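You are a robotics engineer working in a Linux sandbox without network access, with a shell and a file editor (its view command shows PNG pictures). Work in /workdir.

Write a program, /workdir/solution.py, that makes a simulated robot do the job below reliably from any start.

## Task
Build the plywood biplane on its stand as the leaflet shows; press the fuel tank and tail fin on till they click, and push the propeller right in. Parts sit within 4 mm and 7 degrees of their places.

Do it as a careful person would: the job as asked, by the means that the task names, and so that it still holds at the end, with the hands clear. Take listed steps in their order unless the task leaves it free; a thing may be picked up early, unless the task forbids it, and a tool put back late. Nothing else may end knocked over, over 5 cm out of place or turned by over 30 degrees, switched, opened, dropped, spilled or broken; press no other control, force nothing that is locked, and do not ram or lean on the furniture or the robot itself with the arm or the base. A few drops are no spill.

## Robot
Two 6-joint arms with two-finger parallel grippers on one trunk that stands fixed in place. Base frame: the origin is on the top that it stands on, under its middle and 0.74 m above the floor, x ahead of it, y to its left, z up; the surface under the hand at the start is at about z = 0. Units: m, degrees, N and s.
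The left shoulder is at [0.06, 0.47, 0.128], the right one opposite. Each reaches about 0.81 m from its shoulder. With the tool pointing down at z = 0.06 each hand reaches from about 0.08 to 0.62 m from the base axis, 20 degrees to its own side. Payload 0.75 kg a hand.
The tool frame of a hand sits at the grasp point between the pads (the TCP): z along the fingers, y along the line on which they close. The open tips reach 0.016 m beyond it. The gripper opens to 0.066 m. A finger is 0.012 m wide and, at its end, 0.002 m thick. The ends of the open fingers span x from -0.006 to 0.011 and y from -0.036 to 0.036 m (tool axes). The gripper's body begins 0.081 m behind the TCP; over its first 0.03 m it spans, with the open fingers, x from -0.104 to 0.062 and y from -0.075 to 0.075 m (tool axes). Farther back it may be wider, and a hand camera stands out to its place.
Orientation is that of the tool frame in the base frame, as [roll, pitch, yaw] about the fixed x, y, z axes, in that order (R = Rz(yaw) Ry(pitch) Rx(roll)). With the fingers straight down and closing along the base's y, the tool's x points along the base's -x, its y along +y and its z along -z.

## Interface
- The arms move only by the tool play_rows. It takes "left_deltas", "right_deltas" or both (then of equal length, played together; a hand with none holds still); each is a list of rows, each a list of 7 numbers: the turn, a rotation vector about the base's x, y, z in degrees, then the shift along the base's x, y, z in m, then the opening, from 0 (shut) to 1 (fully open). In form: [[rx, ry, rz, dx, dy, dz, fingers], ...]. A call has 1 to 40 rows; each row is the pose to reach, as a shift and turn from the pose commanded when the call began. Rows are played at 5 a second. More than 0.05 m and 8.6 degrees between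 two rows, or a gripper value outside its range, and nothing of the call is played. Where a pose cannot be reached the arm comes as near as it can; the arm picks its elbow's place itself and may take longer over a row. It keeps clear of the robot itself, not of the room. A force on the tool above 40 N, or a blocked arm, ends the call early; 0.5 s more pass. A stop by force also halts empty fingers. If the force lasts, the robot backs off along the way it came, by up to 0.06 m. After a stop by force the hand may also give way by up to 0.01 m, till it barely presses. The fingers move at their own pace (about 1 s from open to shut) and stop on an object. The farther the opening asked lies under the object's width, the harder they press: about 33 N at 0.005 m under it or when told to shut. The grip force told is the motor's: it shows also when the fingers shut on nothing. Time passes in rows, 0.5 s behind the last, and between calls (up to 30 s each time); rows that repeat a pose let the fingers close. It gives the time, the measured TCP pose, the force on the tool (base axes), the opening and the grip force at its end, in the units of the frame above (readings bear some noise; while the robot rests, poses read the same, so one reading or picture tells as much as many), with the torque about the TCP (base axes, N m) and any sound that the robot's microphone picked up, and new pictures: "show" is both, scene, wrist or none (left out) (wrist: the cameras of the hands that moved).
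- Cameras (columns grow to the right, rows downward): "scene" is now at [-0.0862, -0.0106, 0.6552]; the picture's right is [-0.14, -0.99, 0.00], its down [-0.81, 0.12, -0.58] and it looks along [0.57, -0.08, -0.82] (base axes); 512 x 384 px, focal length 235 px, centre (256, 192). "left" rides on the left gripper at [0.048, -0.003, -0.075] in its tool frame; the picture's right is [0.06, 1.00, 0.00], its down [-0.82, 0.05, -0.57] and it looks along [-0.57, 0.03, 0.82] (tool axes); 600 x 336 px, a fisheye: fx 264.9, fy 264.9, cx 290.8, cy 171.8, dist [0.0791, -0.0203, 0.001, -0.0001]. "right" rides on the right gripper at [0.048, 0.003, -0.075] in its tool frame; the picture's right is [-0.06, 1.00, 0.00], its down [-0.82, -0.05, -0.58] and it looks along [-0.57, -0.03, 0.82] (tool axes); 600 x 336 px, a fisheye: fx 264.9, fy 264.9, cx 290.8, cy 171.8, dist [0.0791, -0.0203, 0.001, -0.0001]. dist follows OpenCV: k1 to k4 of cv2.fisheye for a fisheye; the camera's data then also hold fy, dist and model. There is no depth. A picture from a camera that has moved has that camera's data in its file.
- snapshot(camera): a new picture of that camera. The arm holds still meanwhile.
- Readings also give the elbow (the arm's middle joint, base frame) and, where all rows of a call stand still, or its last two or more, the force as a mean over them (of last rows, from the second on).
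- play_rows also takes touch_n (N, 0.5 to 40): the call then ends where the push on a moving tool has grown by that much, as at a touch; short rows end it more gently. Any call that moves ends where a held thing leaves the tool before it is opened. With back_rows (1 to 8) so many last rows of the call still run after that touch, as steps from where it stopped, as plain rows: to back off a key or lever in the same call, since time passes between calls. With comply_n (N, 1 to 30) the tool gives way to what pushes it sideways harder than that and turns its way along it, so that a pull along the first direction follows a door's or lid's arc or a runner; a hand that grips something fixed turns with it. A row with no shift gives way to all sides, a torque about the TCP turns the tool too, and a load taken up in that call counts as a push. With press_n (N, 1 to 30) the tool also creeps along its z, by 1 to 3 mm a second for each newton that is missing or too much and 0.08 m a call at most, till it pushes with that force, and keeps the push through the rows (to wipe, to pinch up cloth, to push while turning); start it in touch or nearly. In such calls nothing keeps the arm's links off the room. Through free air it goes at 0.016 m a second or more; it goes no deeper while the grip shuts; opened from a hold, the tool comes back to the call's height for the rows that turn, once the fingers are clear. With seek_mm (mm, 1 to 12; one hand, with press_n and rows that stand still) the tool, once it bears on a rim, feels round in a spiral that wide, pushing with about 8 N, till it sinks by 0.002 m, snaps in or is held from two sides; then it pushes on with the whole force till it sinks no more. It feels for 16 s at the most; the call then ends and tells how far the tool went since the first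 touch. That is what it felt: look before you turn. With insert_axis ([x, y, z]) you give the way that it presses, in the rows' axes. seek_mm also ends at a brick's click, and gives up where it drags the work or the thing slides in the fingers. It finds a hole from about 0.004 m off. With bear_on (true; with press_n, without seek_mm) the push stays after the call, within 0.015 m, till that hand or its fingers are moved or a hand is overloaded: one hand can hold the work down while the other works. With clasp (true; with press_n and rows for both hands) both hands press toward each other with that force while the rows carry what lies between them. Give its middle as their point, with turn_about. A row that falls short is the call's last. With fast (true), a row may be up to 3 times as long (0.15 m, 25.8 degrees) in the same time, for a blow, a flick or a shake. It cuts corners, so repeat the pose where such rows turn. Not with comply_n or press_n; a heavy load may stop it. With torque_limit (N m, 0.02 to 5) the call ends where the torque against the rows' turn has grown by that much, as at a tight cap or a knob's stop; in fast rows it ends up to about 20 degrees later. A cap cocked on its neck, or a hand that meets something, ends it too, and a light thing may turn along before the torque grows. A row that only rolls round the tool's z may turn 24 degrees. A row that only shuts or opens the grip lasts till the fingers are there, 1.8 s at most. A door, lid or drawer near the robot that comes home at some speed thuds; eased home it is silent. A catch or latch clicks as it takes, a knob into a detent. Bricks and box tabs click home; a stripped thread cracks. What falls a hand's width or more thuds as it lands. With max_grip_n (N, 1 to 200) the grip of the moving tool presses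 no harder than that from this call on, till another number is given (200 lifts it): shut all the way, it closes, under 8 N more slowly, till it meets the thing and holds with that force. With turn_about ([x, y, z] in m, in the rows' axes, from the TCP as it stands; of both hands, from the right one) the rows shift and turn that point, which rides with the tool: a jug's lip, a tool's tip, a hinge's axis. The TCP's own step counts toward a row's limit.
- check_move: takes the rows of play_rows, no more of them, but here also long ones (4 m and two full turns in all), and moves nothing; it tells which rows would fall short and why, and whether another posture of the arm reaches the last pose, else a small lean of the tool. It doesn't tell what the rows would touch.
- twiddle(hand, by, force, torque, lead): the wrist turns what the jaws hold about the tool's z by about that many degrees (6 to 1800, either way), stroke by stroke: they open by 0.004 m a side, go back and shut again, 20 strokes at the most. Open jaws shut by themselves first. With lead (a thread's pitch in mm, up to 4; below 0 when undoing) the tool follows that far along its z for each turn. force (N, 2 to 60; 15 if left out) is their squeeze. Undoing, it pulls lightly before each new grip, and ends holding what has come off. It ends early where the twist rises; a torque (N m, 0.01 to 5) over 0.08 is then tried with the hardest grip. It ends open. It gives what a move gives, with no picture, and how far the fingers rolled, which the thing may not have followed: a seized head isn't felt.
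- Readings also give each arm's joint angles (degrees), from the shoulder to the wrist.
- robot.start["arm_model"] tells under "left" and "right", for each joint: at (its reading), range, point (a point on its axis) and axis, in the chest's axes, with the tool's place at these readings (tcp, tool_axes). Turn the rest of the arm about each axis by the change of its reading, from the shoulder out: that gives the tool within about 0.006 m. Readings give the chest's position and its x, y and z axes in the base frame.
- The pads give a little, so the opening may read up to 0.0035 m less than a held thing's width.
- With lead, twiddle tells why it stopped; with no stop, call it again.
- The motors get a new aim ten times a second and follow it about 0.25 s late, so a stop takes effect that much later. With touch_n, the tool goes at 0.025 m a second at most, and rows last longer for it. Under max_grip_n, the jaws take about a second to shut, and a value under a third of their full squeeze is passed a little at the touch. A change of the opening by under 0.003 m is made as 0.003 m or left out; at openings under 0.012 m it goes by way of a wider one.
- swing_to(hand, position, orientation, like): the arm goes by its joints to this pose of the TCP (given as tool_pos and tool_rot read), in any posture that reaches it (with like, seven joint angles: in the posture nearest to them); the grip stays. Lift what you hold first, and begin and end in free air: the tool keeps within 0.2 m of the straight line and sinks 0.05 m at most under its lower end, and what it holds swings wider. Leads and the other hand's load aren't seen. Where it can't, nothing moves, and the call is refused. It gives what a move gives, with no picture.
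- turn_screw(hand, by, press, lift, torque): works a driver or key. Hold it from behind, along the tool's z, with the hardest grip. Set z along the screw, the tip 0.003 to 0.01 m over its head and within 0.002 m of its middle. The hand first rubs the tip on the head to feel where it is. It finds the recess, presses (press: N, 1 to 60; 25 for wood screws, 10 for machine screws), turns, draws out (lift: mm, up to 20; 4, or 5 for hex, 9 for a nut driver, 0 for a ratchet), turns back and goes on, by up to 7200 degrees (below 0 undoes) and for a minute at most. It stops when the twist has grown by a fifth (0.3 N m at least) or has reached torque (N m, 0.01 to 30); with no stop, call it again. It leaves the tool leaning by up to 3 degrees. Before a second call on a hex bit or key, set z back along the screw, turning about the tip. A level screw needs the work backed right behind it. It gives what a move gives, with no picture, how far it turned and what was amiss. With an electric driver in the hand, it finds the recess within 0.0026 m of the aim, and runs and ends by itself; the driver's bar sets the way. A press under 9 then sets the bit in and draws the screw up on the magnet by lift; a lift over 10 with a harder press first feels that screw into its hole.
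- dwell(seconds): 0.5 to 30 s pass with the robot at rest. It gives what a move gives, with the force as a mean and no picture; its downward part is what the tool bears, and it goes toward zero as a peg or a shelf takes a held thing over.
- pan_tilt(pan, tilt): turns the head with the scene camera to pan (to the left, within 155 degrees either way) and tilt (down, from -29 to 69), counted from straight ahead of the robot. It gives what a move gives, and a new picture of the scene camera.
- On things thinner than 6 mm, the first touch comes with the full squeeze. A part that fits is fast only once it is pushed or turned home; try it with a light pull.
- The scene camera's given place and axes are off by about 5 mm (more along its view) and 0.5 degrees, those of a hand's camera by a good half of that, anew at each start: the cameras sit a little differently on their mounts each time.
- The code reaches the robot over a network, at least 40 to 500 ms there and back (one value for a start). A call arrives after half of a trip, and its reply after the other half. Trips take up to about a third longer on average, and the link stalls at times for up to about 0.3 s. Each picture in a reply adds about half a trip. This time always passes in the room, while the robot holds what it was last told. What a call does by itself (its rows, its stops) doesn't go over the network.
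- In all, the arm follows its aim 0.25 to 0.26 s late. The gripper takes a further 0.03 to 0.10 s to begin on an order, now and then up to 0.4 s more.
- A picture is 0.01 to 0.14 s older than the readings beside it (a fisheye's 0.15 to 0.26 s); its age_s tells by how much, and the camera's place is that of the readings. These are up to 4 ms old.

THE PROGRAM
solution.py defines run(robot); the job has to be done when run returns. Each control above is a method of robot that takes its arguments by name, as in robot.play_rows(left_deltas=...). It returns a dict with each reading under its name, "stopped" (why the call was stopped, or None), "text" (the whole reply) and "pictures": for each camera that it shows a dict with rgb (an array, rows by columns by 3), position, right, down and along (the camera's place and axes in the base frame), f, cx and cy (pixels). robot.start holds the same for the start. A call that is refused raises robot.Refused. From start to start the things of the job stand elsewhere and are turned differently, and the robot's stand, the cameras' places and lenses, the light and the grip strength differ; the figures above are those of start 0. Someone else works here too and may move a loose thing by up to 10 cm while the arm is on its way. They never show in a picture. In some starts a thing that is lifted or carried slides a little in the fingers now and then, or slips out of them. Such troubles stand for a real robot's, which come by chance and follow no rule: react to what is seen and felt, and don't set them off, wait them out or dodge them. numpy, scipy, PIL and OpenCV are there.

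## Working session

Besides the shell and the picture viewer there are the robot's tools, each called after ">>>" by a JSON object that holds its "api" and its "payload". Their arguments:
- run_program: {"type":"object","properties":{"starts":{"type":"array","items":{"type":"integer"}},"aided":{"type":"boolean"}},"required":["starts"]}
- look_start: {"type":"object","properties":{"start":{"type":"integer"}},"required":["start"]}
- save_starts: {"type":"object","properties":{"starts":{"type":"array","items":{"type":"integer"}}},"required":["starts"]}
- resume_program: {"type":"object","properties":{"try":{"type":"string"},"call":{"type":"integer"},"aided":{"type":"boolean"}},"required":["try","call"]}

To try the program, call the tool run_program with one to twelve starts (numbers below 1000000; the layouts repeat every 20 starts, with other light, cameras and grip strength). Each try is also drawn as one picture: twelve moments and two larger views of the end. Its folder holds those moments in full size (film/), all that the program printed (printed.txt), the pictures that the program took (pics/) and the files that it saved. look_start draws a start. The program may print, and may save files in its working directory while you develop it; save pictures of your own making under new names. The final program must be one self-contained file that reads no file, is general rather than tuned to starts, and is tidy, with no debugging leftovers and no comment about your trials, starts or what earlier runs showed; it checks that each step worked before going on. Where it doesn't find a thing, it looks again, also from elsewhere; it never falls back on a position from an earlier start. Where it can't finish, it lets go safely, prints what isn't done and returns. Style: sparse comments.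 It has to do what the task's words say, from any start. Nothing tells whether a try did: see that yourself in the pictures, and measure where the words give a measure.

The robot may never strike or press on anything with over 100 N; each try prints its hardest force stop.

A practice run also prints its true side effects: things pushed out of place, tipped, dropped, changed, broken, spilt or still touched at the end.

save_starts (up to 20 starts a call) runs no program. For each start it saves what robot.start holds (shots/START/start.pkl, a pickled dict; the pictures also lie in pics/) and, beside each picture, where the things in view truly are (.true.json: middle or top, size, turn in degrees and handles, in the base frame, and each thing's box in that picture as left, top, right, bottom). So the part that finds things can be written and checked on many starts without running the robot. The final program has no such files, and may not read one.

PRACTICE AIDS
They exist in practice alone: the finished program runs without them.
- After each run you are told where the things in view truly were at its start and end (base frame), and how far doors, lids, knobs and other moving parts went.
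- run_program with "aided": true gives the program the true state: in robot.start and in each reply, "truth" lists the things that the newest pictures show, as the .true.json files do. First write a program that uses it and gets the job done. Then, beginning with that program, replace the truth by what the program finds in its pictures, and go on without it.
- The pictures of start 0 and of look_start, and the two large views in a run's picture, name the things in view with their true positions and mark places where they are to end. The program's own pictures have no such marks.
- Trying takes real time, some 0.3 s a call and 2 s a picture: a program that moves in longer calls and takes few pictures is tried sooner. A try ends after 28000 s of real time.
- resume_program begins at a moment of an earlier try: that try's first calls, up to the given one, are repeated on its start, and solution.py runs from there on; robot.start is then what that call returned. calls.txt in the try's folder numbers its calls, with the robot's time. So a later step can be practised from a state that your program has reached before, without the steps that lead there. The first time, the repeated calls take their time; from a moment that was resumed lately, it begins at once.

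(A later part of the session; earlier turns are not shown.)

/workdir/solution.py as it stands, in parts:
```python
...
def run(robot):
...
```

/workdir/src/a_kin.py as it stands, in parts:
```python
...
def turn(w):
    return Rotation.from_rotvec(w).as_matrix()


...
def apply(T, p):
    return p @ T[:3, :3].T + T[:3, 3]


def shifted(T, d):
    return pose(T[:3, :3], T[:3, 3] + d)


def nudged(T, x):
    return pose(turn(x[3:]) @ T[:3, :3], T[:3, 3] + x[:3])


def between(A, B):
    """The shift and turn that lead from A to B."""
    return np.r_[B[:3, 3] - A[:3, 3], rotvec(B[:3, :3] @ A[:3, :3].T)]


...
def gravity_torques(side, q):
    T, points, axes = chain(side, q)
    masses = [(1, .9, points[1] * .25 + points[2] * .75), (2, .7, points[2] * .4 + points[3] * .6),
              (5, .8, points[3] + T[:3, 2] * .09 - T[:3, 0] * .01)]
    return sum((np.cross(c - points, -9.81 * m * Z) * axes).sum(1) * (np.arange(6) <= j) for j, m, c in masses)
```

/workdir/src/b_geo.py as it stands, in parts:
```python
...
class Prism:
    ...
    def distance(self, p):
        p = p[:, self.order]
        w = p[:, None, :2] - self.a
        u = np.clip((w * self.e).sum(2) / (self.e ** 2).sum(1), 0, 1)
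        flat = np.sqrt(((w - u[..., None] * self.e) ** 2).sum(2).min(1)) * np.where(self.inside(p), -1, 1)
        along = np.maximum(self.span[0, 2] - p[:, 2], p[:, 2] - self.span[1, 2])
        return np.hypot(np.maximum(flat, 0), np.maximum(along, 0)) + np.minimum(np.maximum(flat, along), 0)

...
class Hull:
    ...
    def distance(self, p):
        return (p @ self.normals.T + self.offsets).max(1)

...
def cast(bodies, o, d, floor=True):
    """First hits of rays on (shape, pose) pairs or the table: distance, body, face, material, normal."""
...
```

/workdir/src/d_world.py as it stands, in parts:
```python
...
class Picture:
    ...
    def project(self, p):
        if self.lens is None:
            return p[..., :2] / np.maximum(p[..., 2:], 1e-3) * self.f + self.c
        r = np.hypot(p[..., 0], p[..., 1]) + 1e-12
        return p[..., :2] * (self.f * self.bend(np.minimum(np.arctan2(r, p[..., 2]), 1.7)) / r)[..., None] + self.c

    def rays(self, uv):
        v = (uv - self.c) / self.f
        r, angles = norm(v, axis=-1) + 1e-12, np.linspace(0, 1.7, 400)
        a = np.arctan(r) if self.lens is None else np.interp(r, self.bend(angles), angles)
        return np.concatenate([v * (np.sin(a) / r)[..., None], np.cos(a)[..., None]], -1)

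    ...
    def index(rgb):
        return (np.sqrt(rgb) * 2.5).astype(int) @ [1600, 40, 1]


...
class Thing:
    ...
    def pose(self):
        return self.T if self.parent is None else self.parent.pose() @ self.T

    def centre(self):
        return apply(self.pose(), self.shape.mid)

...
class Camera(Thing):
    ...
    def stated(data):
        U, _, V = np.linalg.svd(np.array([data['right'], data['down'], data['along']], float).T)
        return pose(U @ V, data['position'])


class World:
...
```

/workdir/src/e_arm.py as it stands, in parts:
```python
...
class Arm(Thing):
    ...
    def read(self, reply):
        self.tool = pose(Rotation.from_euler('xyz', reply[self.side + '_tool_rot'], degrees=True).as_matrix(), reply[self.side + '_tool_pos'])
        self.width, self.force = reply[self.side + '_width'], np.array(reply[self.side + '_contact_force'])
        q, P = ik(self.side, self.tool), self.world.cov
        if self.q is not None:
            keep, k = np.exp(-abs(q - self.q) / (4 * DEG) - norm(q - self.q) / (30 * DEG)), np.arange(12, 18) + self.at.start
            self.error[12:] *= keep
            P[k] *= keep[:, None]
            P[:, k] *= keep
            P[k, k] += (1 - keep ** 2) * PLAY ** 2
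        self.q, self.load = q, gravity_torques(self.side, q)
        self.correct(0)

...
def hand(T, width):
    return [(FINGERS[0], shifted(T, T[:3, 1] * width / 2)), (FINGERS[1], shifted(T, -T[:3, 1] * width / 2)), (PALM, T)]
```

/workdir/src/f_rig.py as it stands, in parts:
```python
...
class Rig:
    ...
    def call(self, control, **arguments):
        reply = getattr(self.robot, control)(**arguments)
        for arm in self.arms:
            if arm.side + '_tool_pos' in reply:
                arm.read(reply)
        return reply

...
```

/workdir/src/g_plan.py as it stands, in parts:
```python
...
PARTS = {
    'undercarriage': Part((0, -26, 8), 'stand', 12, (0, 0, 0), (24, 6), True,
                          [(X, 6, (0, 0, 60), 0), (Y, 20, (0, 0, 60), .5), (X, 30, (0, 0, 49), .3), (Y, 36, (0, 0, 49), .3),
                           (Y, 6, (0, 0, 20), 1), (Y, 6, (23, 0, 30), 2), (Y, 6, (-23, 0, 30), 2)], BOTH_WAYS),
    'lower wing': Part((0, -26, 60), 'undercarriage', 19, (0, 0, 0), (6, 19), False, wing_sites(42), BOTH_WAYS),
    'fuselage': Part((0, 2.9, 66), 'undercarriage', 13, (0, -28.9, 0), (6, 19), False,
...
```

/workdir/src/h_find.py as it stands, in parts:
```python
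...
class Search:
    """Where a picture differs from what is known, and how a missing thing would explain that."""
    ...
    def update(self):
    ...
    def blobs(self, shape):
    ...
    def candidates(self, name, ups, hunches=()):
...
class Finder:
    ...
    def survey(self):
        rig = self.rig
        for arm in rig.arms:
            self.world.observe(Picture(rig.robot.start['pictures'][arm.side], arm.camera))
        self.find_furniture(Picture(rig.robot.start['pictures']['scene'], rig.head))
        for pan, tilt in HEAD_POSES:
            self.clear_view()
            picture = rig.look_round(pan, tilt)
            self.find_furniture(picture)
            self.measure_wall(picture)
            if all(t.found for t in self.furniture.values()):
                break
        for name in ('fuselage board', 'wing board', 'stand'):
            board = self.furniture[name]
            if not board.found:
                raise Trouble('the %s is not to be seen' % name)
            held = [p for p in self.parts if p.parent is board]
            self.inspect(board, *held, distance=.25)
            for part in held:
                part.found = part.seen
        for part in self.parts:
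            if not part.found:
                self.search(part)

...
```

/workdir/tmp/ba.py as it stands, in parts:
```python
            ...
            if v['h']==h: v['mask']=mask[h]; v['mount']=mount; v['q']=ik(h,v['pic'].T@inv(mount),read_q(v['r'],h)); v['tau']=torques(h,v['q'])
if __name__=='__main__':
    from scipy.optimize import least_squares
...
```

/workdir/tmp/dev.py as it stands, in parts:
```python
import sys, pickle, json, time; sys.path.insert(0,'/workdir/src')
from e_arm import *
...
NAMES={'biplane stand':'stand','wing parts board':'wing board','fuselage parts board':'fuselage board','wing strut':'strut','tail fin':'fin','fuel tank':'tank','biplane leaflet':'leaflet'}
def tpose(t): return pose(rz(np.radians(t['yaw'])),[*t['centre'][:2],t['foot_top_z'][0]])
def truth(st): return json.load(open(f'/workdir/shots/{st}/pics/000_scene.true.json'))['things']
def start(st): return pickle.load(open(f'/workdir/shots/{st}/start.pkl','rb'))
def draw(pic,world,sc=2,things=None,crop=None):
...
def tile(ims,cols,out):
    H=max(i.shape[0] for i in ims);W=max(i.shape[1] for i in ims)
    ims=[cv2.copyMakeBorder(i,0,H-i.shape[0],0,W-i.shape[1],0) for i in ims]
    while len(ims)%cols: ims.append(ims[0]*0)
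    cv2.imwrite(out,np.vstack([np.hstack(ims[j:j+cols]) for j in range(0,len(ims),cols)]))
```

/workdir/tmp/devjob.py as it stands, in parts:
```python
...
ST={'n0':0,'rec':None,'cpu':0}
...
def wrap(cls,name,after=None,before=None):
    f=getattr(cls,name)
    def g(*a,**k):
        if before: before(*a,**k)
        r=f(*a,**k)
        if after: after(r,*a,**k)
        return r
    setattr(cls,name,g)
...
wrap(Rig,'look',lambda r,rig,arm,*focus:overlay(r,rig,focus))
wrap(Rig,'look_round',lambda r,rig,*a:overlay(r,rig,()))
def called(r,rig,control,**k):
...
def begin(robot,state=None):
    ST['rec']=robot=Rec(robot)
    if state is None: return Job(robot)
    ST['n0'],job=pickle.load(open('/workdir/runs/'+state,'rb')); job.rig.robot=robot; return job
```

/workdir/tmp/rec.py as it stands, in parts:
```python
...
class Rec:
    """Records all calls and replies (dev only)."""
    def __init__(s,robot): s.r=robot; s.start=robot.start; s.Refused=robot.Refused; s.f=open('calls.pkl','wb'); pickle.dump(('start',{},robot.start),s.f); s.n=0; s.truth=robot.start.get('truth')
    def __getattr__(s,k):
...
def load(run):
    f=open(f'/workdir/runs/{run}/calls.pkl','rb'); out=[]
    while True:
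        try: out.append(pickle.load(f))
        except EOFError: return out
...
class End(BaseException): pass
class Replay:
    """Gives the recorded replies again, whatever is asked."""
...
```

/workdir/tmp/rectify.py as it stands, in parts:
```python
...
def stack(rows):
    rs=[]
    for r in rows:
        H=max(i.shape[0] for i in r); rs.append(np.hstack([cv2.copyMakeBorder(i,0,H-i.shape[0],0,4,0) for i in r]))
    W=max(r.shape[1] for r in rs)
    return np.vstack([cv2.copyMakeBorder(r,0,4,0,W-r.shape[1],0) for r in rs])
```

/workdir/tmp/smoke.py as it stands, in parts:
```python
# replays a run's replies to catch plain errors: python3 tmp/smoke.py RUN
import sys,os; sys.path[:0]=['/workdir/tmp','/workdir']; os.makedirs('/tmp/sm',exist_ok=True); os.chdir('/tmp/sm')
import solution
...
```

```bash
cd /workdir; export OMP_NUM_THREADS=1
sed -i 's/s.n=0; s.truth=robot.start.get/s.n=0; s.last=robot.start; s.truth=robot.start.get/' tmp/rec.py
cat > tmp/fake.py <<'E'
# contact-free stand-in for logic tests: python3 tmp/fake.py START [START..]
import sys,os; sys.path[:0]=['/workdir/src','/workdir/tmp','/workdir']
from dev import *
from h_find import *
def lying(t,n):
    if t['tilt']<5: return tpose(t)
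    sh=SHAPES[n]; best=None; box=np.array(list(itertools.product(*zip(sh.lo,sh.hi))))
    for ax in (Y,-Y,X,-X)[:2 if n=='fin' else 4]:
        R=rz(t['yaw']*DEG)@turn(ax*t['tilt']*DEG); e=abs(np.ptp(box@R[2])-np.ptp(t['foot_top_z']))
        if best is None or e<best[0]: best=e,R
    T=pose(best[1],t['centre']-best[1]@sh.mid); T[2,3]-=apply(T,sh.corners)[:,2].min(); return T
class Fake:
    class Refused(Exception): pass
    def __init__(s,st):
        s.start=S=start(st); s.t=0; s.things=[[NAMES.get(t['name'],t['name']),lying(t,NAMES.get(t['name'],t['name']))] for t in truth(st)]
        s.T={h:pose(Rotation.from_euler('xyz',S[h+'_tool_rot'],degrees=True).as_matrix(),S[h+'_tool_pos']) for h in('left','right')}
        s.cmd=dict(s.T); s.w={h:.066 for h in s.T}; s.held={h:None for h in s.T}; s.mount={h:inv(s.T[h])@Camera.stated(S['pictures'][h]) for h in s.T}
        s.head=Camera.stated(S['pictures']['scene']); s.rays={}; s.hook=None
        s.start=dict(S,pictures={c:s.picture(c) for c in('left','right','scene')})
    def picture(s,c):
        d=dict(s.start['pictures'][c]); V=s.head if c=='scene' else s.T[c]@s.mount[c]; h,w=d['rgb'].shape[:2]
        if c not in s.rays: s.rays[c]=Picture(d,Camera(World(),'c',pose(),np.eye(6))).rays(np.stack(np.meshgrid(np.arange(w*1.),np.arange(h*1.)),-1)).reshape(-1,3)
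        B=[(SHAPES[n],T) for n,T in s.things]+[b for k in s.T for b in hand(s.T[k],s.w[k])[:2+(k!=c)]]
        _,_,_,m,n=cast(B,V[:3,3],s.rays[c]@V[:3,:3].T)
        rgb=np.array([c[0] for c in COLOURS.values()])[m]*(.62+.38*np.maximum(n[:,2:],0)+.1*n[:,:1]+.06*n[:,1:2])
        d.update(rgb=(cv2.GaussianBlur(rgb.reshape(h,w,3),(0,0),.7)+np.random.normal(size=(h,w,3))*2).clip(0,255).astype(np.uint8),position=V[:3,3],right=V[:3,0],down=V[:3,1],along=V[:3,2]); return d
    def reply(s,**k):
        r=dict(t=s.t,stopped=None,text='',**k)
        for h,T in s.T.items(): r.update({h+'_tool_pos':T[:3,3],h+'_tool_rot':Rotation.from_matrix(T[:3,:3]).as_euler('xyz',degrees=True),h+'_width':s.w[h],h+'_contact_force':np.zeros(3)})
        return r
    def snapshot(s,camera): return dict(pictures={camera:s.picture(camera)},text='')
    def pan_tilt(s,pan,tilt): s.head=pose(rz(pan*DEG)@ry(tilt*DEG)@np.array([[0,0,1],[-1,0,0],[0,-1,0]]),s.head[:3,3]); return s.reply(pictures={'scene':s.picture('scene')})
    def goto(s,h,T):
        s.cmd[h]=T; q=ik(h,T); s.T[h]=fk(h,q-SAG*gravity_torques(h,q))
        if s.held[h]: s.held[h][0][1]=s.T[h]@s.held[h][1]
    def swing_to(s,hand,position,orientation): s.goto(hand,pose(Rotation.from_euler('xyz',orientation,degrees=True).as_matrix(),position)); return s.reply()
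    def dwell(s,seconds): return s.reply()
    def play_rows(s,show=None,left_deltas=None,right_deltas=None,**k):
        for h,R in(('left',left_deltas),('right',right_deltas)):
            if R is None: continue
            R=np.array(R); assert len(R)<=40 and 0<=R[:,6].min() and R[:,6].max()<=1; r=R[-1]; s.t+=len(R)/5+.6
            s.goto(h,nudged(s.cmd[h],np.r_[r[3:6],r[:3]*DEG])); w=r[6]*.066
            if s.held[h] and w>s.w[h]:
                t=s.held[h][0]; s.held[h]=None
                if t[0] in PARTS and not any(x and x[0] is t for x in s.held.values()):
                    St=[T for n,T in s.things if n=='stand'][0]
                    for G in (St@(PARTS[t[0]].place*np.where(np.arange(16).reshape(4,4)==3,sg,1))@a for sg in(1,-1) for a in PARTS[t[0]].alike):
                        if norm(between(G,t[1])*[1,1,1,.1,.1,.1])<.012: t[1]=G
            if not s.held[h]:
                for t in s.things if w<s.w[h] else():
                    y=np.linspace(-s.w[h]/2,s.w[h]/2,200); p=apply(inv(t[1])@s.T[h],PAD+y[:,None]*Y); y=y[np.min([c.distance(p) for c in SHAPES[t[0]].pieces],0)<MM]
                    if len(y) and np.ptp(y)-2*MM>w: w=np.ptp(y)-3*MM; s.held[h]=t,shifted(inv(s.T[h])@t[1],-Y*(y[0]+y[-1])/2); s.goto(h,s.cmd[h]); break
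                s.w[h]=w
        if s.hook: s.hook(s)
        return s.reply()
if __name__=='__main__':
    st=int(sys.argv[1]); d='/tmp/f%d'%st; os.system('rm -rf '+d); os.makedirs(d); os.chdir(d)
    import solution; solution.run(Fake(st))
E
time python3 tmp/fake.py 7; grep -v look /tmp/f7/log.txt | cut -c1-200
```

```text
0 0  identify stand True [286.  19.  42.] [-0. -0.  1.]
0 0  identify wing board True [338. 363.   8.] [0. 0. 1.]
0 0  identify fuselage board True [ 349. -248.   25.] [-0.  0.  1.]
0 0  identify leaflet True [595.  90. 133.] [-0. -0.  1.]
17 0  identify tank True [191. 330.   6.] [-0.    0.01  1.  ]
23 0  identify fin True [155. 189.   6.] [-0.99 -0.02 -0.17]
25 0 wall 0.8916590069234828
25 0 saved 0 call 25
28 0  plan undercarriage 0.0 [('right', 6, [0.0, 0.0, 60.0], [0.0, 0.0, -1.0])]
36 73  took undercarriage w 4.8 [ 0. -0.  0. -0. -0. -0.]
38 0  plan undercarriage 0.0 [('right', 6, [0.0, -0.0, 60.0], [0.0, -0.0, -1.0])]
40 0    stage [-2.3  2.3 14.   1.   0.   0.   0. ] read [-2.4  2.3 22.1] seen [-2.5  2.2 22. ] rot [ 0.  -0.   0.1] S [286.2  19. ]
42 0    stage [-2.3  2.3 14.   1.   0.   0.   0. ] read [-2.3  2.3 14. ] seen [-2.3  2.4 13.9] rot [ 0. -0.  0.] S [286.2  19. ]
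44 0    stage [-2.3  2.3  4.   1.   0.   0.   0. ] read [-2.3  2.3  4.1] seen [-2.3  2.3  3.9] rot [-0.  0. -0.] S [286.3  19. ]
47 0    stage [ 0.6 -0.6 -1.   1.   0.2 -0.2 -2. ] read [ 2.2 -4.  -5.6] seen [ 2.1 -3.9 -5.7] rot [-0.8 -0.1 -0.1] S [286.6  18.8]
49 0    stage [ 1.  -1.9 -6.2  0.   0.1 -0.1 -2. ] read [  1.5  -4.  -10.2] seen [  1.8  -4.  -10.1] rot [-0.6 -0.  -0.2] S [286.4  18.9]
51 0    stage [  0.    0.  -12.    0.   -0.   -0.   -2.5] read [ -0.2  -2.2 -17. ] seen [ -0.2  -2.1 -17. ] rot [-0.6  0.   0.1] S [286.4  18.9]
55 0 DONE undercarriage [-0.  -0.  -0.4 -0.  -0.1  0. ]
55 0 saved 1 call 55
58 0  plan lower wing 0.3 [('left', 42, [0.0, 0.0, 3.0], [0.0, 0.0, -1.0])]
66 125  took lower wing w 40.7 [ 0.  0. -0. -0.  0. -0.]
68 0  plan lower wing 0.3 [('left', 42, [0.0, 0.0, 2.0], [0.0, 0.0, -1.0])]
70 0    stage [-2.3  2.3 14.   1.   0.   0.   0. ] read [-2.4  2.1 22.1] seen [-2.4  2.2 22.1] rot [-0.  -0.  -0.1] S [286.4  19. ]
72 0    stage [-2.3  2.3 14.   1.   0.   0.   0. ] read [-2.3  2.3 14. ] seen [-2.3  2.3 14.1] rot [-0. -0. -0.] S [286.4  19. ]
74 0    stage [-2.3  2.3  4.   1.   0.   0.   0. ] read [-2.3  2.3  4. ] seen [-2.3  2.3  4. ] rot [ 0. -0.  0.] S [286.4  19. ]
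77 0    stage [ 0.6 -0.6 -1.   1.   0.2 -0.2 -2. ] read [-0.6  0.  -5.1] seen [-0.1  0.1 -5. ] rot [0.3 0.6 0.1] S [286.2  19.1]
79 0    stage [-0.   0.1 -5.5  0.   0.1 -0.1 -2. ] read [-0.7  0.5 -9.5] seen [-1.3  0.3 -9.5] rot [ 0.3  0.1 -0.2] S [286.5  19. ]
81 0    stage [  0.    0.  -19.    0.   -0.   -0.   -2.5] read [ -1.2   0.9 -24. ] seen [ -1.    1.  -24.1] rot [0.2 0.5 0.1] S [286.4  19. ]
85 0 DONE lower wing [ 0.1  0.1 -2.1  0.2 -1.2 -0.1]
85 0 saved 2 call 85
89 0  plan fuselage 0.4 [('right', 18, [0.0, -29.0, 24.0], [0.0, 0.0, -1.0])]
97 183  took fuselage w 17.3 [ 0.  0. -0.  0. -0.  0.]
99 0  plan fuselage 0.2 [('right', 18, [0.0, -29.0, 24.0], [-0.0, -0.0, -1.0])]
101 0    stage [ 2.3 -2.3 14.   1.   0.   0.   0. ] read [ 2.2 -2.3 22.1] seen [ 2.1 -2.4 22. ] rot [-0. -0.  0.] S [286.2  18.9]
103 0    stage [ 2.3 -2.3 14.   1.   0.   0.   0. ] read [ 2.3 -2.2 14.1] seen [ 2.3 -2.3 14. ] rot [ 0. -0. -0.] S [286.2  18.9]
105 0    stage [ 2.3 -2.3  4.   1.   0.   0.   0. ] read [ 2.3 -2.3  4.1] seen [ 2.3 -2.3  4.1] rot [-0.  0.  0.] S [286.2  19. ]
108 0    stage [-0.6  0.6 -1.   1.  -0.2  0.2 -2. ] read [-1.6 -0.4 -4.9] seen [-1.6 -0.4 -5. ] rot [-0.5  0.   0.1] S [286.2  19. ]
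110 0    stage [-0.8 -0.2 -5.5  0.  -0.1  0.1 -2. ] read [-1.5 -1.  -9.3] seen [-1.5 -1.1 -9.3] rot [-0.5  0.   0.1] S [286.4  19. ]
112 0    stage [  0.    0.  -13.    0.   -0.   -0.   -2.5] read [ -0.   -1.3 -17.9] seen [  0.   -1.3 -17.9] rot [-0.6  0.  -0. ] S [286.4  19. ]
116 0 DONE fuselage [ 0.1  0.1 -0.1  0.1  0.  -0. ]
116 0 cpu 16.059995023 1.0688764560000004
real	0m16.153s
user	0m15.222s
sys	0m0.892s
```

>>> {"api": "run_program", "payload": {"starts": [7]}}

```text
start 7: the program ran to its end; ended at 193 s after 66 calls; force stops 2, the hardest at 42 N; side effects: none; picture: runs/018_start7/film.png
truly, at the start (base frame, m): biplane stand middle [0.286, 0.019, 0.041], turned -26.0 degrees; undercarriage middle [0.305, -0.179, 0.04], turned -93.0 degrees; lower wing middle [0.333, 0.362, 0.028], turned -85.0 degrees; fuselage middle [0.402, -0.235, 0.051], turned 177.0 degrees; wing strut middle [0.303, -0.261, 0.036], turned -93.0 degrees; wing strut middle [0.3, -0.299, 0.036], turned -93.0 degrees; upper wing middle [0.406, 0.369, 0.028], turned -85.0 degrees; tailplane middle [0.256, 0.427, 0.028], turned -85.0 degrees; propeller middle [0.314, -0.336, 0.043], turned -3.0 degrees; fuel tank middle [0.191, 0.33, 0.007], turned 93.0 degrees; tail fin middle [0.155, 0.189, 0.006], turned 44.0 degrees; wing parts board middle [0.338, 0.363, 0.013], turned -85.0 degrees; fuselage parts board middle [0.349, -0.248, 0.025], turned -93.0 degrees; biplane leaflet middle [0.596, 0.088, 0.133], turned -92.0 degrees
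truly, at the end (base frame, m): biplane stand middle [0.286, 0.019, 0.041], turned -26.0 degrees; undercarriage middle [0.305, -0.179, 0.04], turned -93.0 degrees; lower wing middle [0.333, 0.362, 0.028], turned -85.0 degrees; fuselage middle [0.402, -0.235, 0.051], turned 177.0 degrees; wing strut middle [0.303, -0.261, 0.036], turned -93.0 degrees; wing strut middle [0.3, -0.299, 0.036], turned -93.0 degrees; upper wing middle [0.406, 0.369, 0.028], turned -85.0 degrees; tailplane middle [0.256, 0.427, 0.028], turned -85.0 degrees; propeller middle [0.314, -0.336, 0.043], turned -3.0 degrees; fuel tank middle [0.191, 0.33, 0.007], turned 93.0 degrees; tail fin middle [0.155, 0.189, 0.006], turned 44.0 degrees; wing parts board middle [0.338, 0.363, 0.013], turned -85.0 degrees; fuselage parts board middle [0.349, -0.248, 0.025], turned -93.0 degrees; biplane leaflet middle [0.596, 0.088, 0.133], turned -92.0 degrees
, distance, [a for a in rig.arms if not a.held], visited, thing)
             ~~~~~~~~~~~~~~^^^^^^^^^^^^^^^^^^^^^^^^^^^^^^^^^^^^^^^^^^^^^^^^^^^^^^^^^^^^^^^^^^^^^^^
  File "/workdir/src/h_find.py", line 251, in viewpoint
    raise Trouble('no place to look from')
a_kin.Trouble: no place to look from
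```

```bash
cd /workdir; cut -c1-190 runs/018_start7/log.txt
```

```text
0 0  identify stand True [277.  18.  42.] [-0. -0.  1.]
0 0  identify wing board True [329. 360.   8.] [0. 0. 1.]
0 0  identify fuselage board True [ 341. -248.   25.] [0. 0. 1.]
0 0  identify leaflet True [586.  88. 132.] [-0.  0.  1.]
5 11   look stand:0.95/45 wing :0.98/41 fusel:0.96/49 lower:0.96/35 fusel:0.92/42 upper:0.91/41
7 0   look right:0.93/151 stand:0.95/84 wing :0.99/25 *fusel:0.94/122 *under:0.87/95 *fusel:0.95/181 *strut:0.94/82 *strut:0.95/99 *prope:0.97/114
10 0   look left:0.89/146 stand:0.71/76 *wing :0.99/89 fusel:0.97/34 *lower:0.72/193 *upper:0.70/155 *tailp:0.69/106
13 0   look right:0.84/151 *stand:0.91/178 wing :0.99/36 fusel:0.98/42 under:0.96/84 lower:0.75/15 fusel:0.98/84 upper:0.70/50
15 42   look stand:0.92/44 wing :0.98/42 fusel:0.98/51 lower:0.94/32 fusel:0.93/43 upper:0.85/41
17 0   look left:0.86/146 wing :1.00/109 lower:0.68/147 upper:0.71/142 tailp:0.94/27
17 0  identify tank True [191. 330.   7.] [-0.01 -0.01  1.  ]
19 0   look left:0.78/146 wing :1.00/152 lower:0.75/66 upper:0.74/31 *tank:0.99/98 tailp:0.64/76
21 58   look stand:0.93/44 wing :0.98/42 fusel:0.99/51 lower:0.96/33 fusel:0.93/43 upper:0.87/39
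23 0   look stand:0.82/171 wing :1.00/60 fusel:1.00/52 under:0.80/58 lower:0.74/91 fusel:0.90/57 upper:0.66/36 tank:1.00/13
23 0  identify fin False [ 0.  0. 21.] [0. 0. 1.]
23 0  identify fin False [ 0.  0. 21.] [0. 0. 1.]
26 0   look right:0.98/149 stand:0.94/41 wing :1.00/52 fusel:1.00/17 lower:0.93/32 fusel:1.00/17 upper:0.92/30
26 0  identify fin False [ 0.  0. 21.] [0. 0. 1.]
26 0  identify fin False [ 0.  0. 21.] [0. 0. 1.]
29 0   look fusel:1.00/23 fusel:0.89/40
29 0  identify fin True [ 390. -228.  360.] [-0.28 -0.95  0.14]
32 0   look *fin:0.16/91
32 0  identify fin False [ 390. -228.  360.] [-0.28 -0.95  0.14]
34 94   look stand:0.96/46 wing :0.96/38 fusel:0.99/52 lower:0.94/31 fusel:0.95/54 upper:0.90/42
35 98   !! play_rows stops so far: 1, the hardest at 40 N | stopped in row 15 (right hand): the force on the tool passed its limit at 40 N (the readings are from after the stop); the command
36 100   !! play_rows stops so far: 2, the hardest at 42 N | stopped in row 7 (right hand): the force on the tool passed its limit at 42 N (the readings are from after the stop); the command
38 0   look stand:0.93/48 wing :1.00/35 upper:0.78/22
38 0  identify fin False [ 390. -228.  360.] [-0.28 -0.95  0.14]
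38 0  identify fin True [397. 169. 360.] [-0.45 -0.53  0.72]
41 0   look *fin:0.61/30
41 0  identify fin True [ 611. -191.   17.] [ 0.09 -0.92 -0.38]
44 0   look *fin:0.06/81
44 0  identify fin False [ 611. -191.   17.] [ 0.09 -0.92 -0.38]
46 0   look stand:0.84/57 fusel:1.00/104 fusel:0.95/317
46 0  identify fin False [ 611. -191.   17.] [ 0.09 -0.92 -0.38]
46 0  identify fin False [ 611. -191.   17.] [ 0.09 -0.92 -0.38]
48 0   look stand:0.93/23 fusel:1.00/136 under:0.90/58 fusel:0.91/63 strut:0.93/83 strut:0.94/112 prope:0.95/74
48 0  identify fin False [ 611. -191.   17.] [ 0.09 -0.92 -0.38]
48 0  identify fin False [ 611. -191.   17.] [ 0.09 -0.92 -0.38]
51 0   look stand:1.00/82 fusel:1.00/92 under:0.99/27
51 0  identify fin True [ 562. -157.   29.] [0.08 0.03 1.  ]
54 0   look stand:0.99/14 wing :0.78/13 fusel:0.97/79 fusel:0.94/77 *fin:0.06/98
54 0  identify fin True [466.  -7.  25.] [-0.11 -0.07  0.99]
56 0   look stand:0.93/124 *fin:0.13/119
56 0  identify fin False [466.  -7.  25.] [-0.11 -0.07  0.99]
59 0   look stand:0.90/79 fusel:1.00/127 under:0.95/184 fusel:0.92/134 strut:0.91/76 strut:0.89/60 prope:0.76/19
59 0  identify fin False [466.  -7.  25.] [-0.11 -0.07  0.99]
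59 0  identify fin False [466.  -7.  25.] [-0.11 -0.07  0.99]
62 0   look stand:0.87/40 fusel:1.00/168 fusel:0.86/142 strut:1.00/12 strut:0.97/80 prope:0.97/59
62 0  identify fin False [466.  -7.  25.] [-0.11 -0.07  0.99]
62 0  identify fin True [ 303. -598.   18.] [-0.39  0.61 -0.69]
64 0   look *fin:0.20/80
64 0  identify fin False [ 306. -602.   14.] [-0.39  0.6  -0.7 ]
66 0   look stand:0.84/45 wing :1.00/13 fusel:1.00/94 under:0.80/47 fusel:0.92/59 strut:0.75/35 strut:0.83/23 prope:0.78/47
66 0  identify fin False [ 306. -602.   14.] [-0.39  0.6  -0.7 ]
66 0  identify fin True [36. 16. 29.] [-0.07  0.6   0.8 ]
66 0 Traceback (most recent call last):
  File "solution.py", line 6, in run
    job.survey(); say('wall',job.rig.wall)
    ~~~~~~~~~~^^
  File "/workdir/src/h_find.py", line 225, in survey
    self.search(part)
    ~~~~~~~~~~~^^^^^^
  File "/workdir/src/h_find.py", line 305, in search
    if self.search_at(thing, np.array([x, y, 0]), visited):
       ~~~~~~~~~~~~~~^^^^^^^^^^^^^^^^^^^^^^^^^^^^^^^^^^^^^
  File "/workdir/src/h_find.py", line 314, in search_at
    return self.recognise(thing, self.rig.look(arm), visited)
           ~~~~~~~~~~~~~~^^^^^^^^^^^^^^^^^^^^^^^^^^^^^^^^^^^^
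  File "/workdir/src/h_find.py", line 284, in recognise
    picture = self.inspect(thing, distance=.11 + thing.shape.radius, visited=visited)
  File "/workdir/src/h_find.py", line 265, in inspect
    arm = self.go_and_see(apply(thing.pose(), thing.shape.skin[::5]), distance, [] if visited is None else visited, thing)
  File "/workdir/src/h_find.py", line 256, in go_and_see
    arm, T = self.viewpoint(points, distance, [a for a in rig.arms if not a.held], visited, thing)
             ~~~~~~~~~~~~~~^^^^^^^^^^^^^^^^^^^^^^^^^^^^^^^^^^^^^^^^^^^^^^^^^^^^^^^^^^^^^^^^^^^^^^^
  File "/workdir/src/h_find.py", line 251, in viewpoint
    raise Trouble('no place to look from')
a_kin.Trouble: no place to look from

66 0 cpu 19.790667839 0.4377559709999983
```

```bash
cd /workdir; cat > tmp/v.py <<'E'
# tile overlays: v.py RUN n n n ... [cCOLS] [sSCALE]
import sys,cv2,numpy as np,glob; sys.path.insert(0,'/workdir/tmp')
from dev import tile
run=glob.glob('/workdir/runs/'+sys.argv[1]+'*')[0] if not sys.argv[1].startswith('/') else sys.argv[1]; A=sys.argv[2:]
o={a[0]:a[1:] for a in A if not a[0].isdigit()}; sc=float(o.get('s',.7)); ims=[cv2.imread(f'{run}/ov/{a}.jpg') for a in A if a[0].isdigit()]
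if 'z' in o: x,y,w,h=map(int,o['z'].split(',')); ims=[i[y:y+h,x:x+w] for i in ims]
tile([cv2.resize(i,None,fx=sc,fy=sc,interpolation=cv2.INTER_AREA if sc<1 else cv2.INTER_CUBIC) for i in ims],int(o.get('c',2)),'/workdir/tmp/o.png')
E
python3 tmp/v.py 018 21 23 10 29 s.8; python3 - <<'E'
import sys; sys.path[:0]=['/workdir/tmp']
from rec import *
C=load('018_start7')
for n in (33,35,36): r=C[n][2]; print(n,C[n][0],r['right_tool_pos'],r['right_tool_rot'],r['right_contact_force'],r['right_elbow'],r['left_tool_pos'],r['right_joint angles'])
E
```

```text
33 play_rows [0.3426, -0.3198, 0.2385] [-179.1, 1.0, 177.5] [5.8, 4.1, 3.0] [0.0772, -0.4611, 0.4329] [0.3404, 0.3235, 0.2384] [28.8, -7.6, 0.0, 96.7, -1.2, 90.6, 31.2]
35 play_rows [0.7058, -0.4407, 0.1144] [177.9, 40.2, 162.9] [12.7, 1.0, 2.3] [0.2891, -0.4432, 0.329] [0.3405, 0.3242, 0.2381] [6.6, 37.7, 0.0, 64.2, -19.9, 41.5, 33.6]
36 play_rows [0.6697, -0.4255, 0.2264] [178.8, 39.3, 163.3] [-0.6, 0.1, 6.3] [0.2511, -0.4399, 0.3649] [0.3406, 0.3242, 0.2382] [9.0, 28.0, 0.0, 58.9, -17.6, 57.6, 29.9]
```

View /workdir/tmp/o.png

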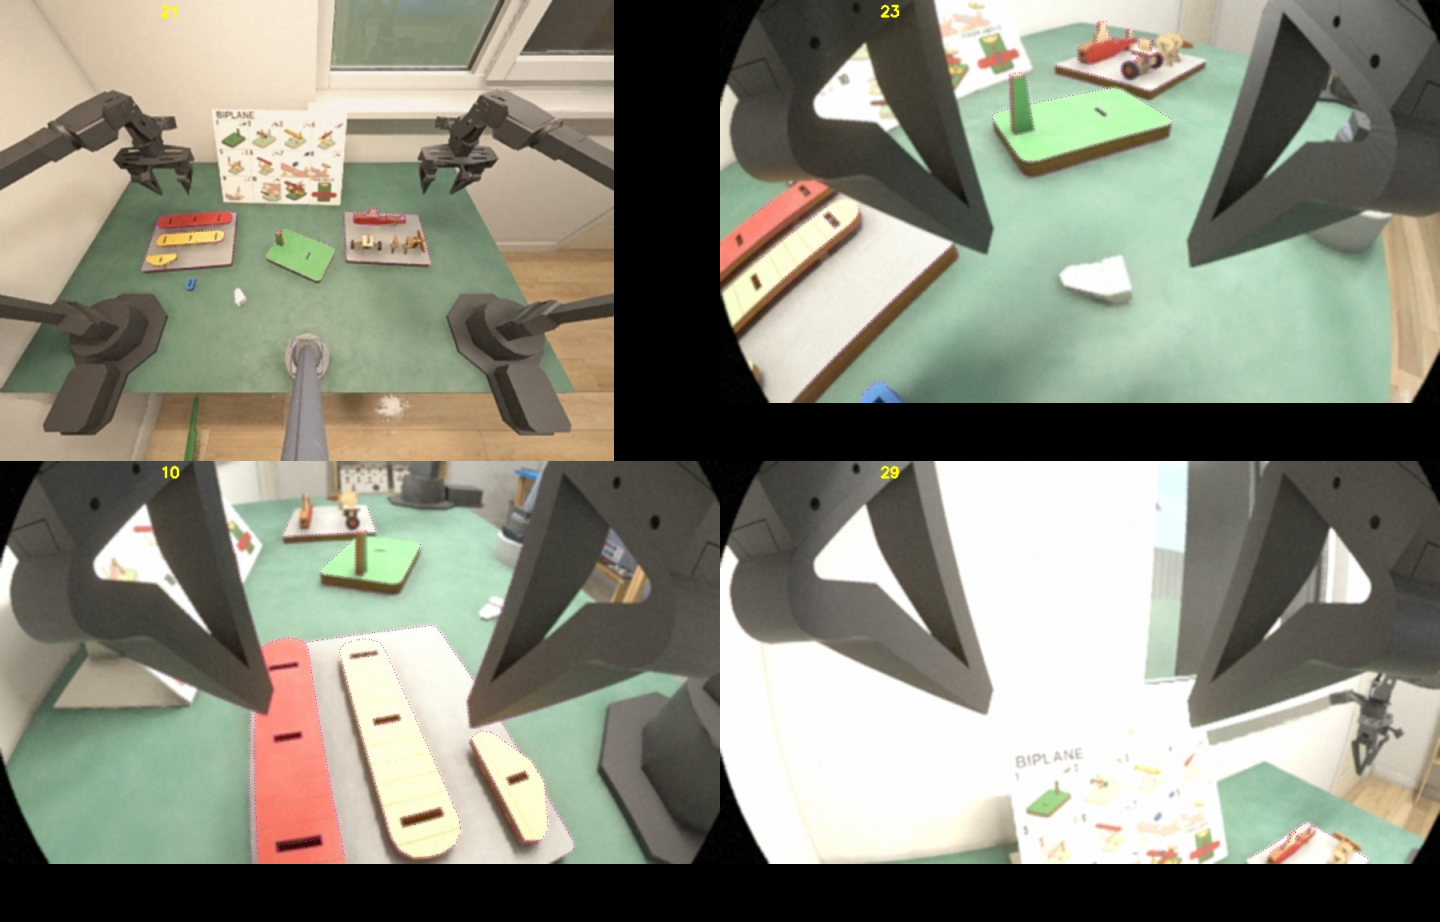

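```bash
cd /workdir; export OMP_NUM_THREADS=1; cat > tmp/t6.py <<'E'
# replay RUN up to call N, then try to identify NAME in that picture
import sys,os; sys.path[:0]=['/workdir/tmp','/workdir']; os.makedirs('/tmp/sm',exist_ok=True); os.chdir('/tmp/sm')
from devjob import *
run,N,name=sys.argv[1],int(sys.argv[2]),sys.argv[3]
job=begin(Replay(run)); P={}
def hook(r,rig,*a):
    if ST['rec'].n>=N: P['p']=r; raise End()
wrap(Rig,'look',hook); wrap(Rig,'look_round',hook)
try: job.survey()
except End as e: print(e)
pic=P['p']; th=[t for t in job.parts if t.name==name][0]; th.found=False; S=Search(pic,job.world); print([(p.round(3),b) for p,b in S.blobs(th.shape)])
res=S.candidates(name,FACES); ims=[]
for r in sorted(res,key=lambda r:-r[0])[:6]:
    print(np.round(r[:4],2),apply(r[4],th.shape.mid).round(3),r[4][2,:3],r[5].count); th.T,th.found,th.seen=r[4],True,True
    u=pic.project(apply(inv(pic.camera.pose()),th.centre())).astype(int); ims.append(draw(pic,job.world,4,[th],(u[0]-50,u[1]-40,u[0]+50,u[1]+40)))
ims.append(cv2.resize((S.evidence[...,th.shape.materials].max(-1)*18+127).clip(0,255).astype(np.uint8),(400,224))[::-1,::-1,None].repeat(3,2))
tile(ims,4,'/workdir/tmp/o.png')
E
python3 tmp/t6.py 018_start7 23 fin
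```

```text
[(array([0.15, 0.28, 0.17]), array([452, 228,  69,  58], dtype=int32)), (array([ 0.35, -0.61,  0.  ]), array([201, 302,   8,   1], dtype=int32)), (array([ 0.26, -0.61,  0.  ]), array([177, 295,   3,   2], dtype=int32))]
[ 0.25 12.65  0.16  1.  ] [ 0.34 -0.62  0.01] [ 0.04 -0.99 -0.09] 13
[ 0.2  19.8   0.24  1.  ] [ 0.35 -0.62  0.01] [-0.04 -1.    0.02] 12
[ 0.18 18.94  0.34  1.  ] [ 0.34 -0.61  0.01] [-0.98  0.17  0.09] 13
[ 0.   16.72  0.25  1.  ] [ 0.35 -0.62  0.01] [-0.   -1.   -0.03] 0
[ 0.   19.8   0.34  1.  ] [ 0.34 -0.61  0.01] [-1.  0.  0.] 0
[ 0.   16.72  0.19  1.  ] [ 0.34 -0.61  0.01] [ 0. -1.  0.] 0
```

View /workdir/tmp/o.png

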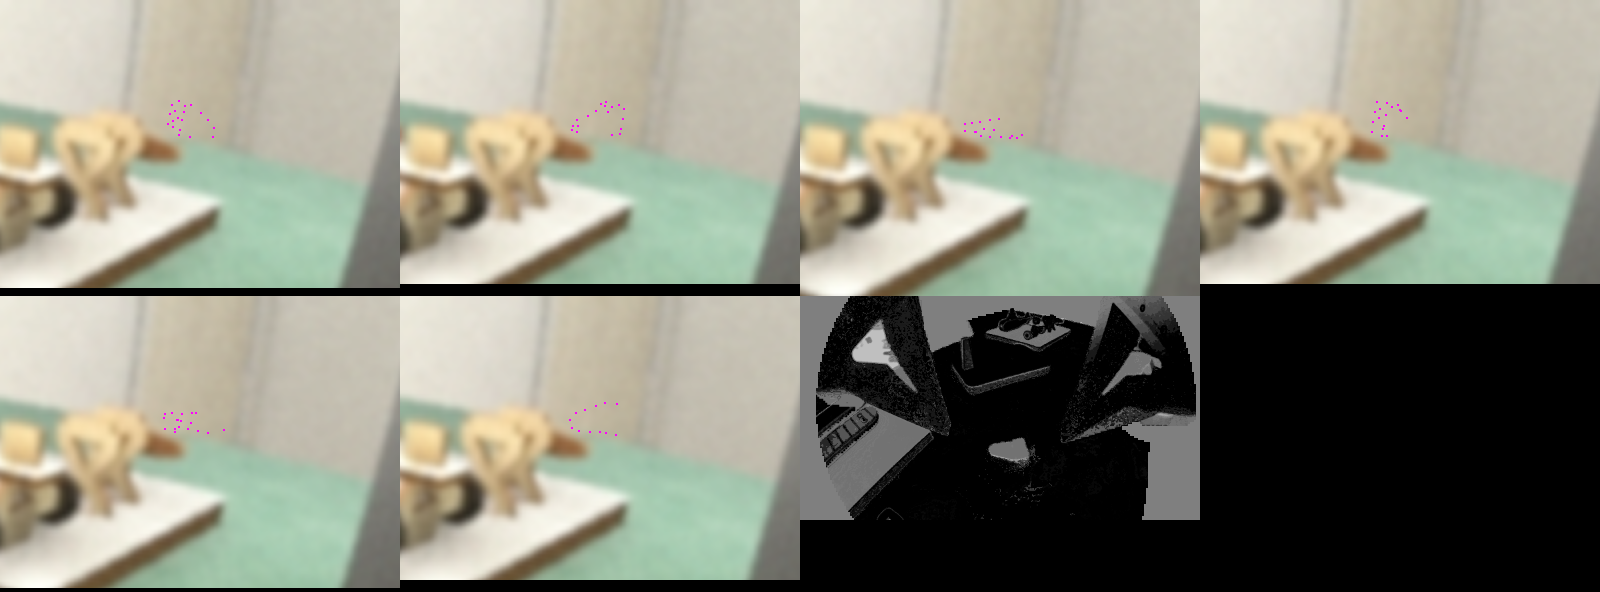

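```bash
cd /workdir; export OMP_NUM_THREADS=1; cat > tmp/t7.py <<'E'
import sys; sys.path[:0]=['/workdir/tmp']
from dev import *; from rec import *
C=load('018_start7'); d=C[23][2]['pictures']['left']; cam=Camera(World(),'c',pose(),np.eye(6)); pic=Picture(d,cam); print(cam.mat,MATERIALS)
for u,v in [(290,105),(275,100),(265,108),(300,100),(250,150),(350,60),(200,100),(480,90),(470,160),(290,240)]:
    c=pic.image[v,u]; print((u,v),c.round(),pic.table[Picture.index(c)].round(1))
for st in range(20):
    S=start(st); o=[]
    for k in('scene','left','right'):
        cam=Camera(World(),'c',pose(),np.eye(6)); Picture(S['pictures'][k],cam); o.append(cam.mat.round())
    print(st,*o)
E
python3 tmp/t7.py
```

```text
[158.94 197.6  166.07] ['mat', 'edge', 'ply', 'grey', 'green', 'yellow', 'red', 'white', 'blue', 'dark', 'brass']
(290, 105) [252. 253. 254.] [0.  7.5 0.  0.  0.  0.4 8.6 0.  0.  4.3 2.3]
(275, 100) [251. 253. 251.] [0.  7.5 0.  0.  0.  0.4 8.6 0.  0.  4.3 2.3]
(265, 108) [253. 254. 254.] [0.  7.5 0.  0.  0.  0.4 8.6 0.  0.  4.3 2.3]
(300, 100) [254. 255. 255.] [0.  7.5 0.  0.  0.  0.4 8.6 0.  0.  4.3 2.3]
(250, 150) [170. 214. 178.] [ 0.1  6.5  6.3 12.1  1.9  6.1 20.2 11.   3.5 13.   7.3]
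(350, 60) [127. 157. 131.] [ 0.1  8.5  7.2  9.8  4.4  8.6 20.1  8.9  8.4 10.4 10.1]
(200, 100) [174. 213. 180.] [ 0.1  4.5  3.8  8.5  1.1  3.8 15.9  7.6  4.4  9.4  4.4]
(480, 90) [240. 237. 223.] [0.6 5.1 0.5 0.2 0.3 0.1 7.3 0.2 0.6 3.2 1. ]
(470, 160) [216. 213. 200.] [1.2 5.1 1.1 0.4 0.7 0.6 6.9 0.2 1.2 1.9 1.3]
(290, 240) [180. 255. 172.] [ 4.6  9.1 14.4 33.4  0.3  6.7 32.7 31.7  9.6 33.4  6.4]
0 [103. 131. 109.] [ 96. 120.  95.] [ 83. 103.  83.]
1 [ 91. 115. 102.] [63. 86. 72.] [100. 134. 120.]
2 [123. 147. 125.] [ 82. 104.  86.] [130. 157. 131.]
3 [123. 154. 129.] [ 94. 121.  97.] [113. 144. 117.]
4 [ 94. 123. 105.] [109. 140. 125.] [139. 181. 167.]
5 [105. 137. 124.] [ 80. 106.  97.] [111. 147. 141.]
6 [111. 144. 131.] [ 89. 113.  95.] [135. 164. 148.]
7 [118. 139. 106.] [108. 141. 113.] [129. 159. 127.]
8 [131. 169. 158.] [57. 80. 68.] [140. 188. 173.]
9 [132. 160. 146.] [66. 88. 79.] [ 95. 121. 107.]
10 [124. 151. 133.] [100. 124. 108.] [148. 183. 161.]
11 [ 90. 118. 101.] [ 92. 115.  95.] [120. 158. 138.]
12 [108. 136. 117.] [82. 98. 82.] [108. 135. 113.]
13 [161. 193. 172.] [81. 94. 80.] [125. 151. 137.]
14 [138. 164. 140.] [107. 127. 105.] [122. 153. 131.]
15 [104. 132. 112.] [73. 90. 73.] [128. 161. 135.]
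16 [ 86. 103.  88.] [ 87. 107.  86.] [69. 88. 71.]
17 [142. 182. 175.] [56. 74. 59.] [ 91. 133. 127.]
18 [126. 150. 123.] [71. 87. 69.] [ 86. 108.  86.]
19 [ 89. 108.  91.] [ 85. 104.  86.] [116. 139. 118.]
```

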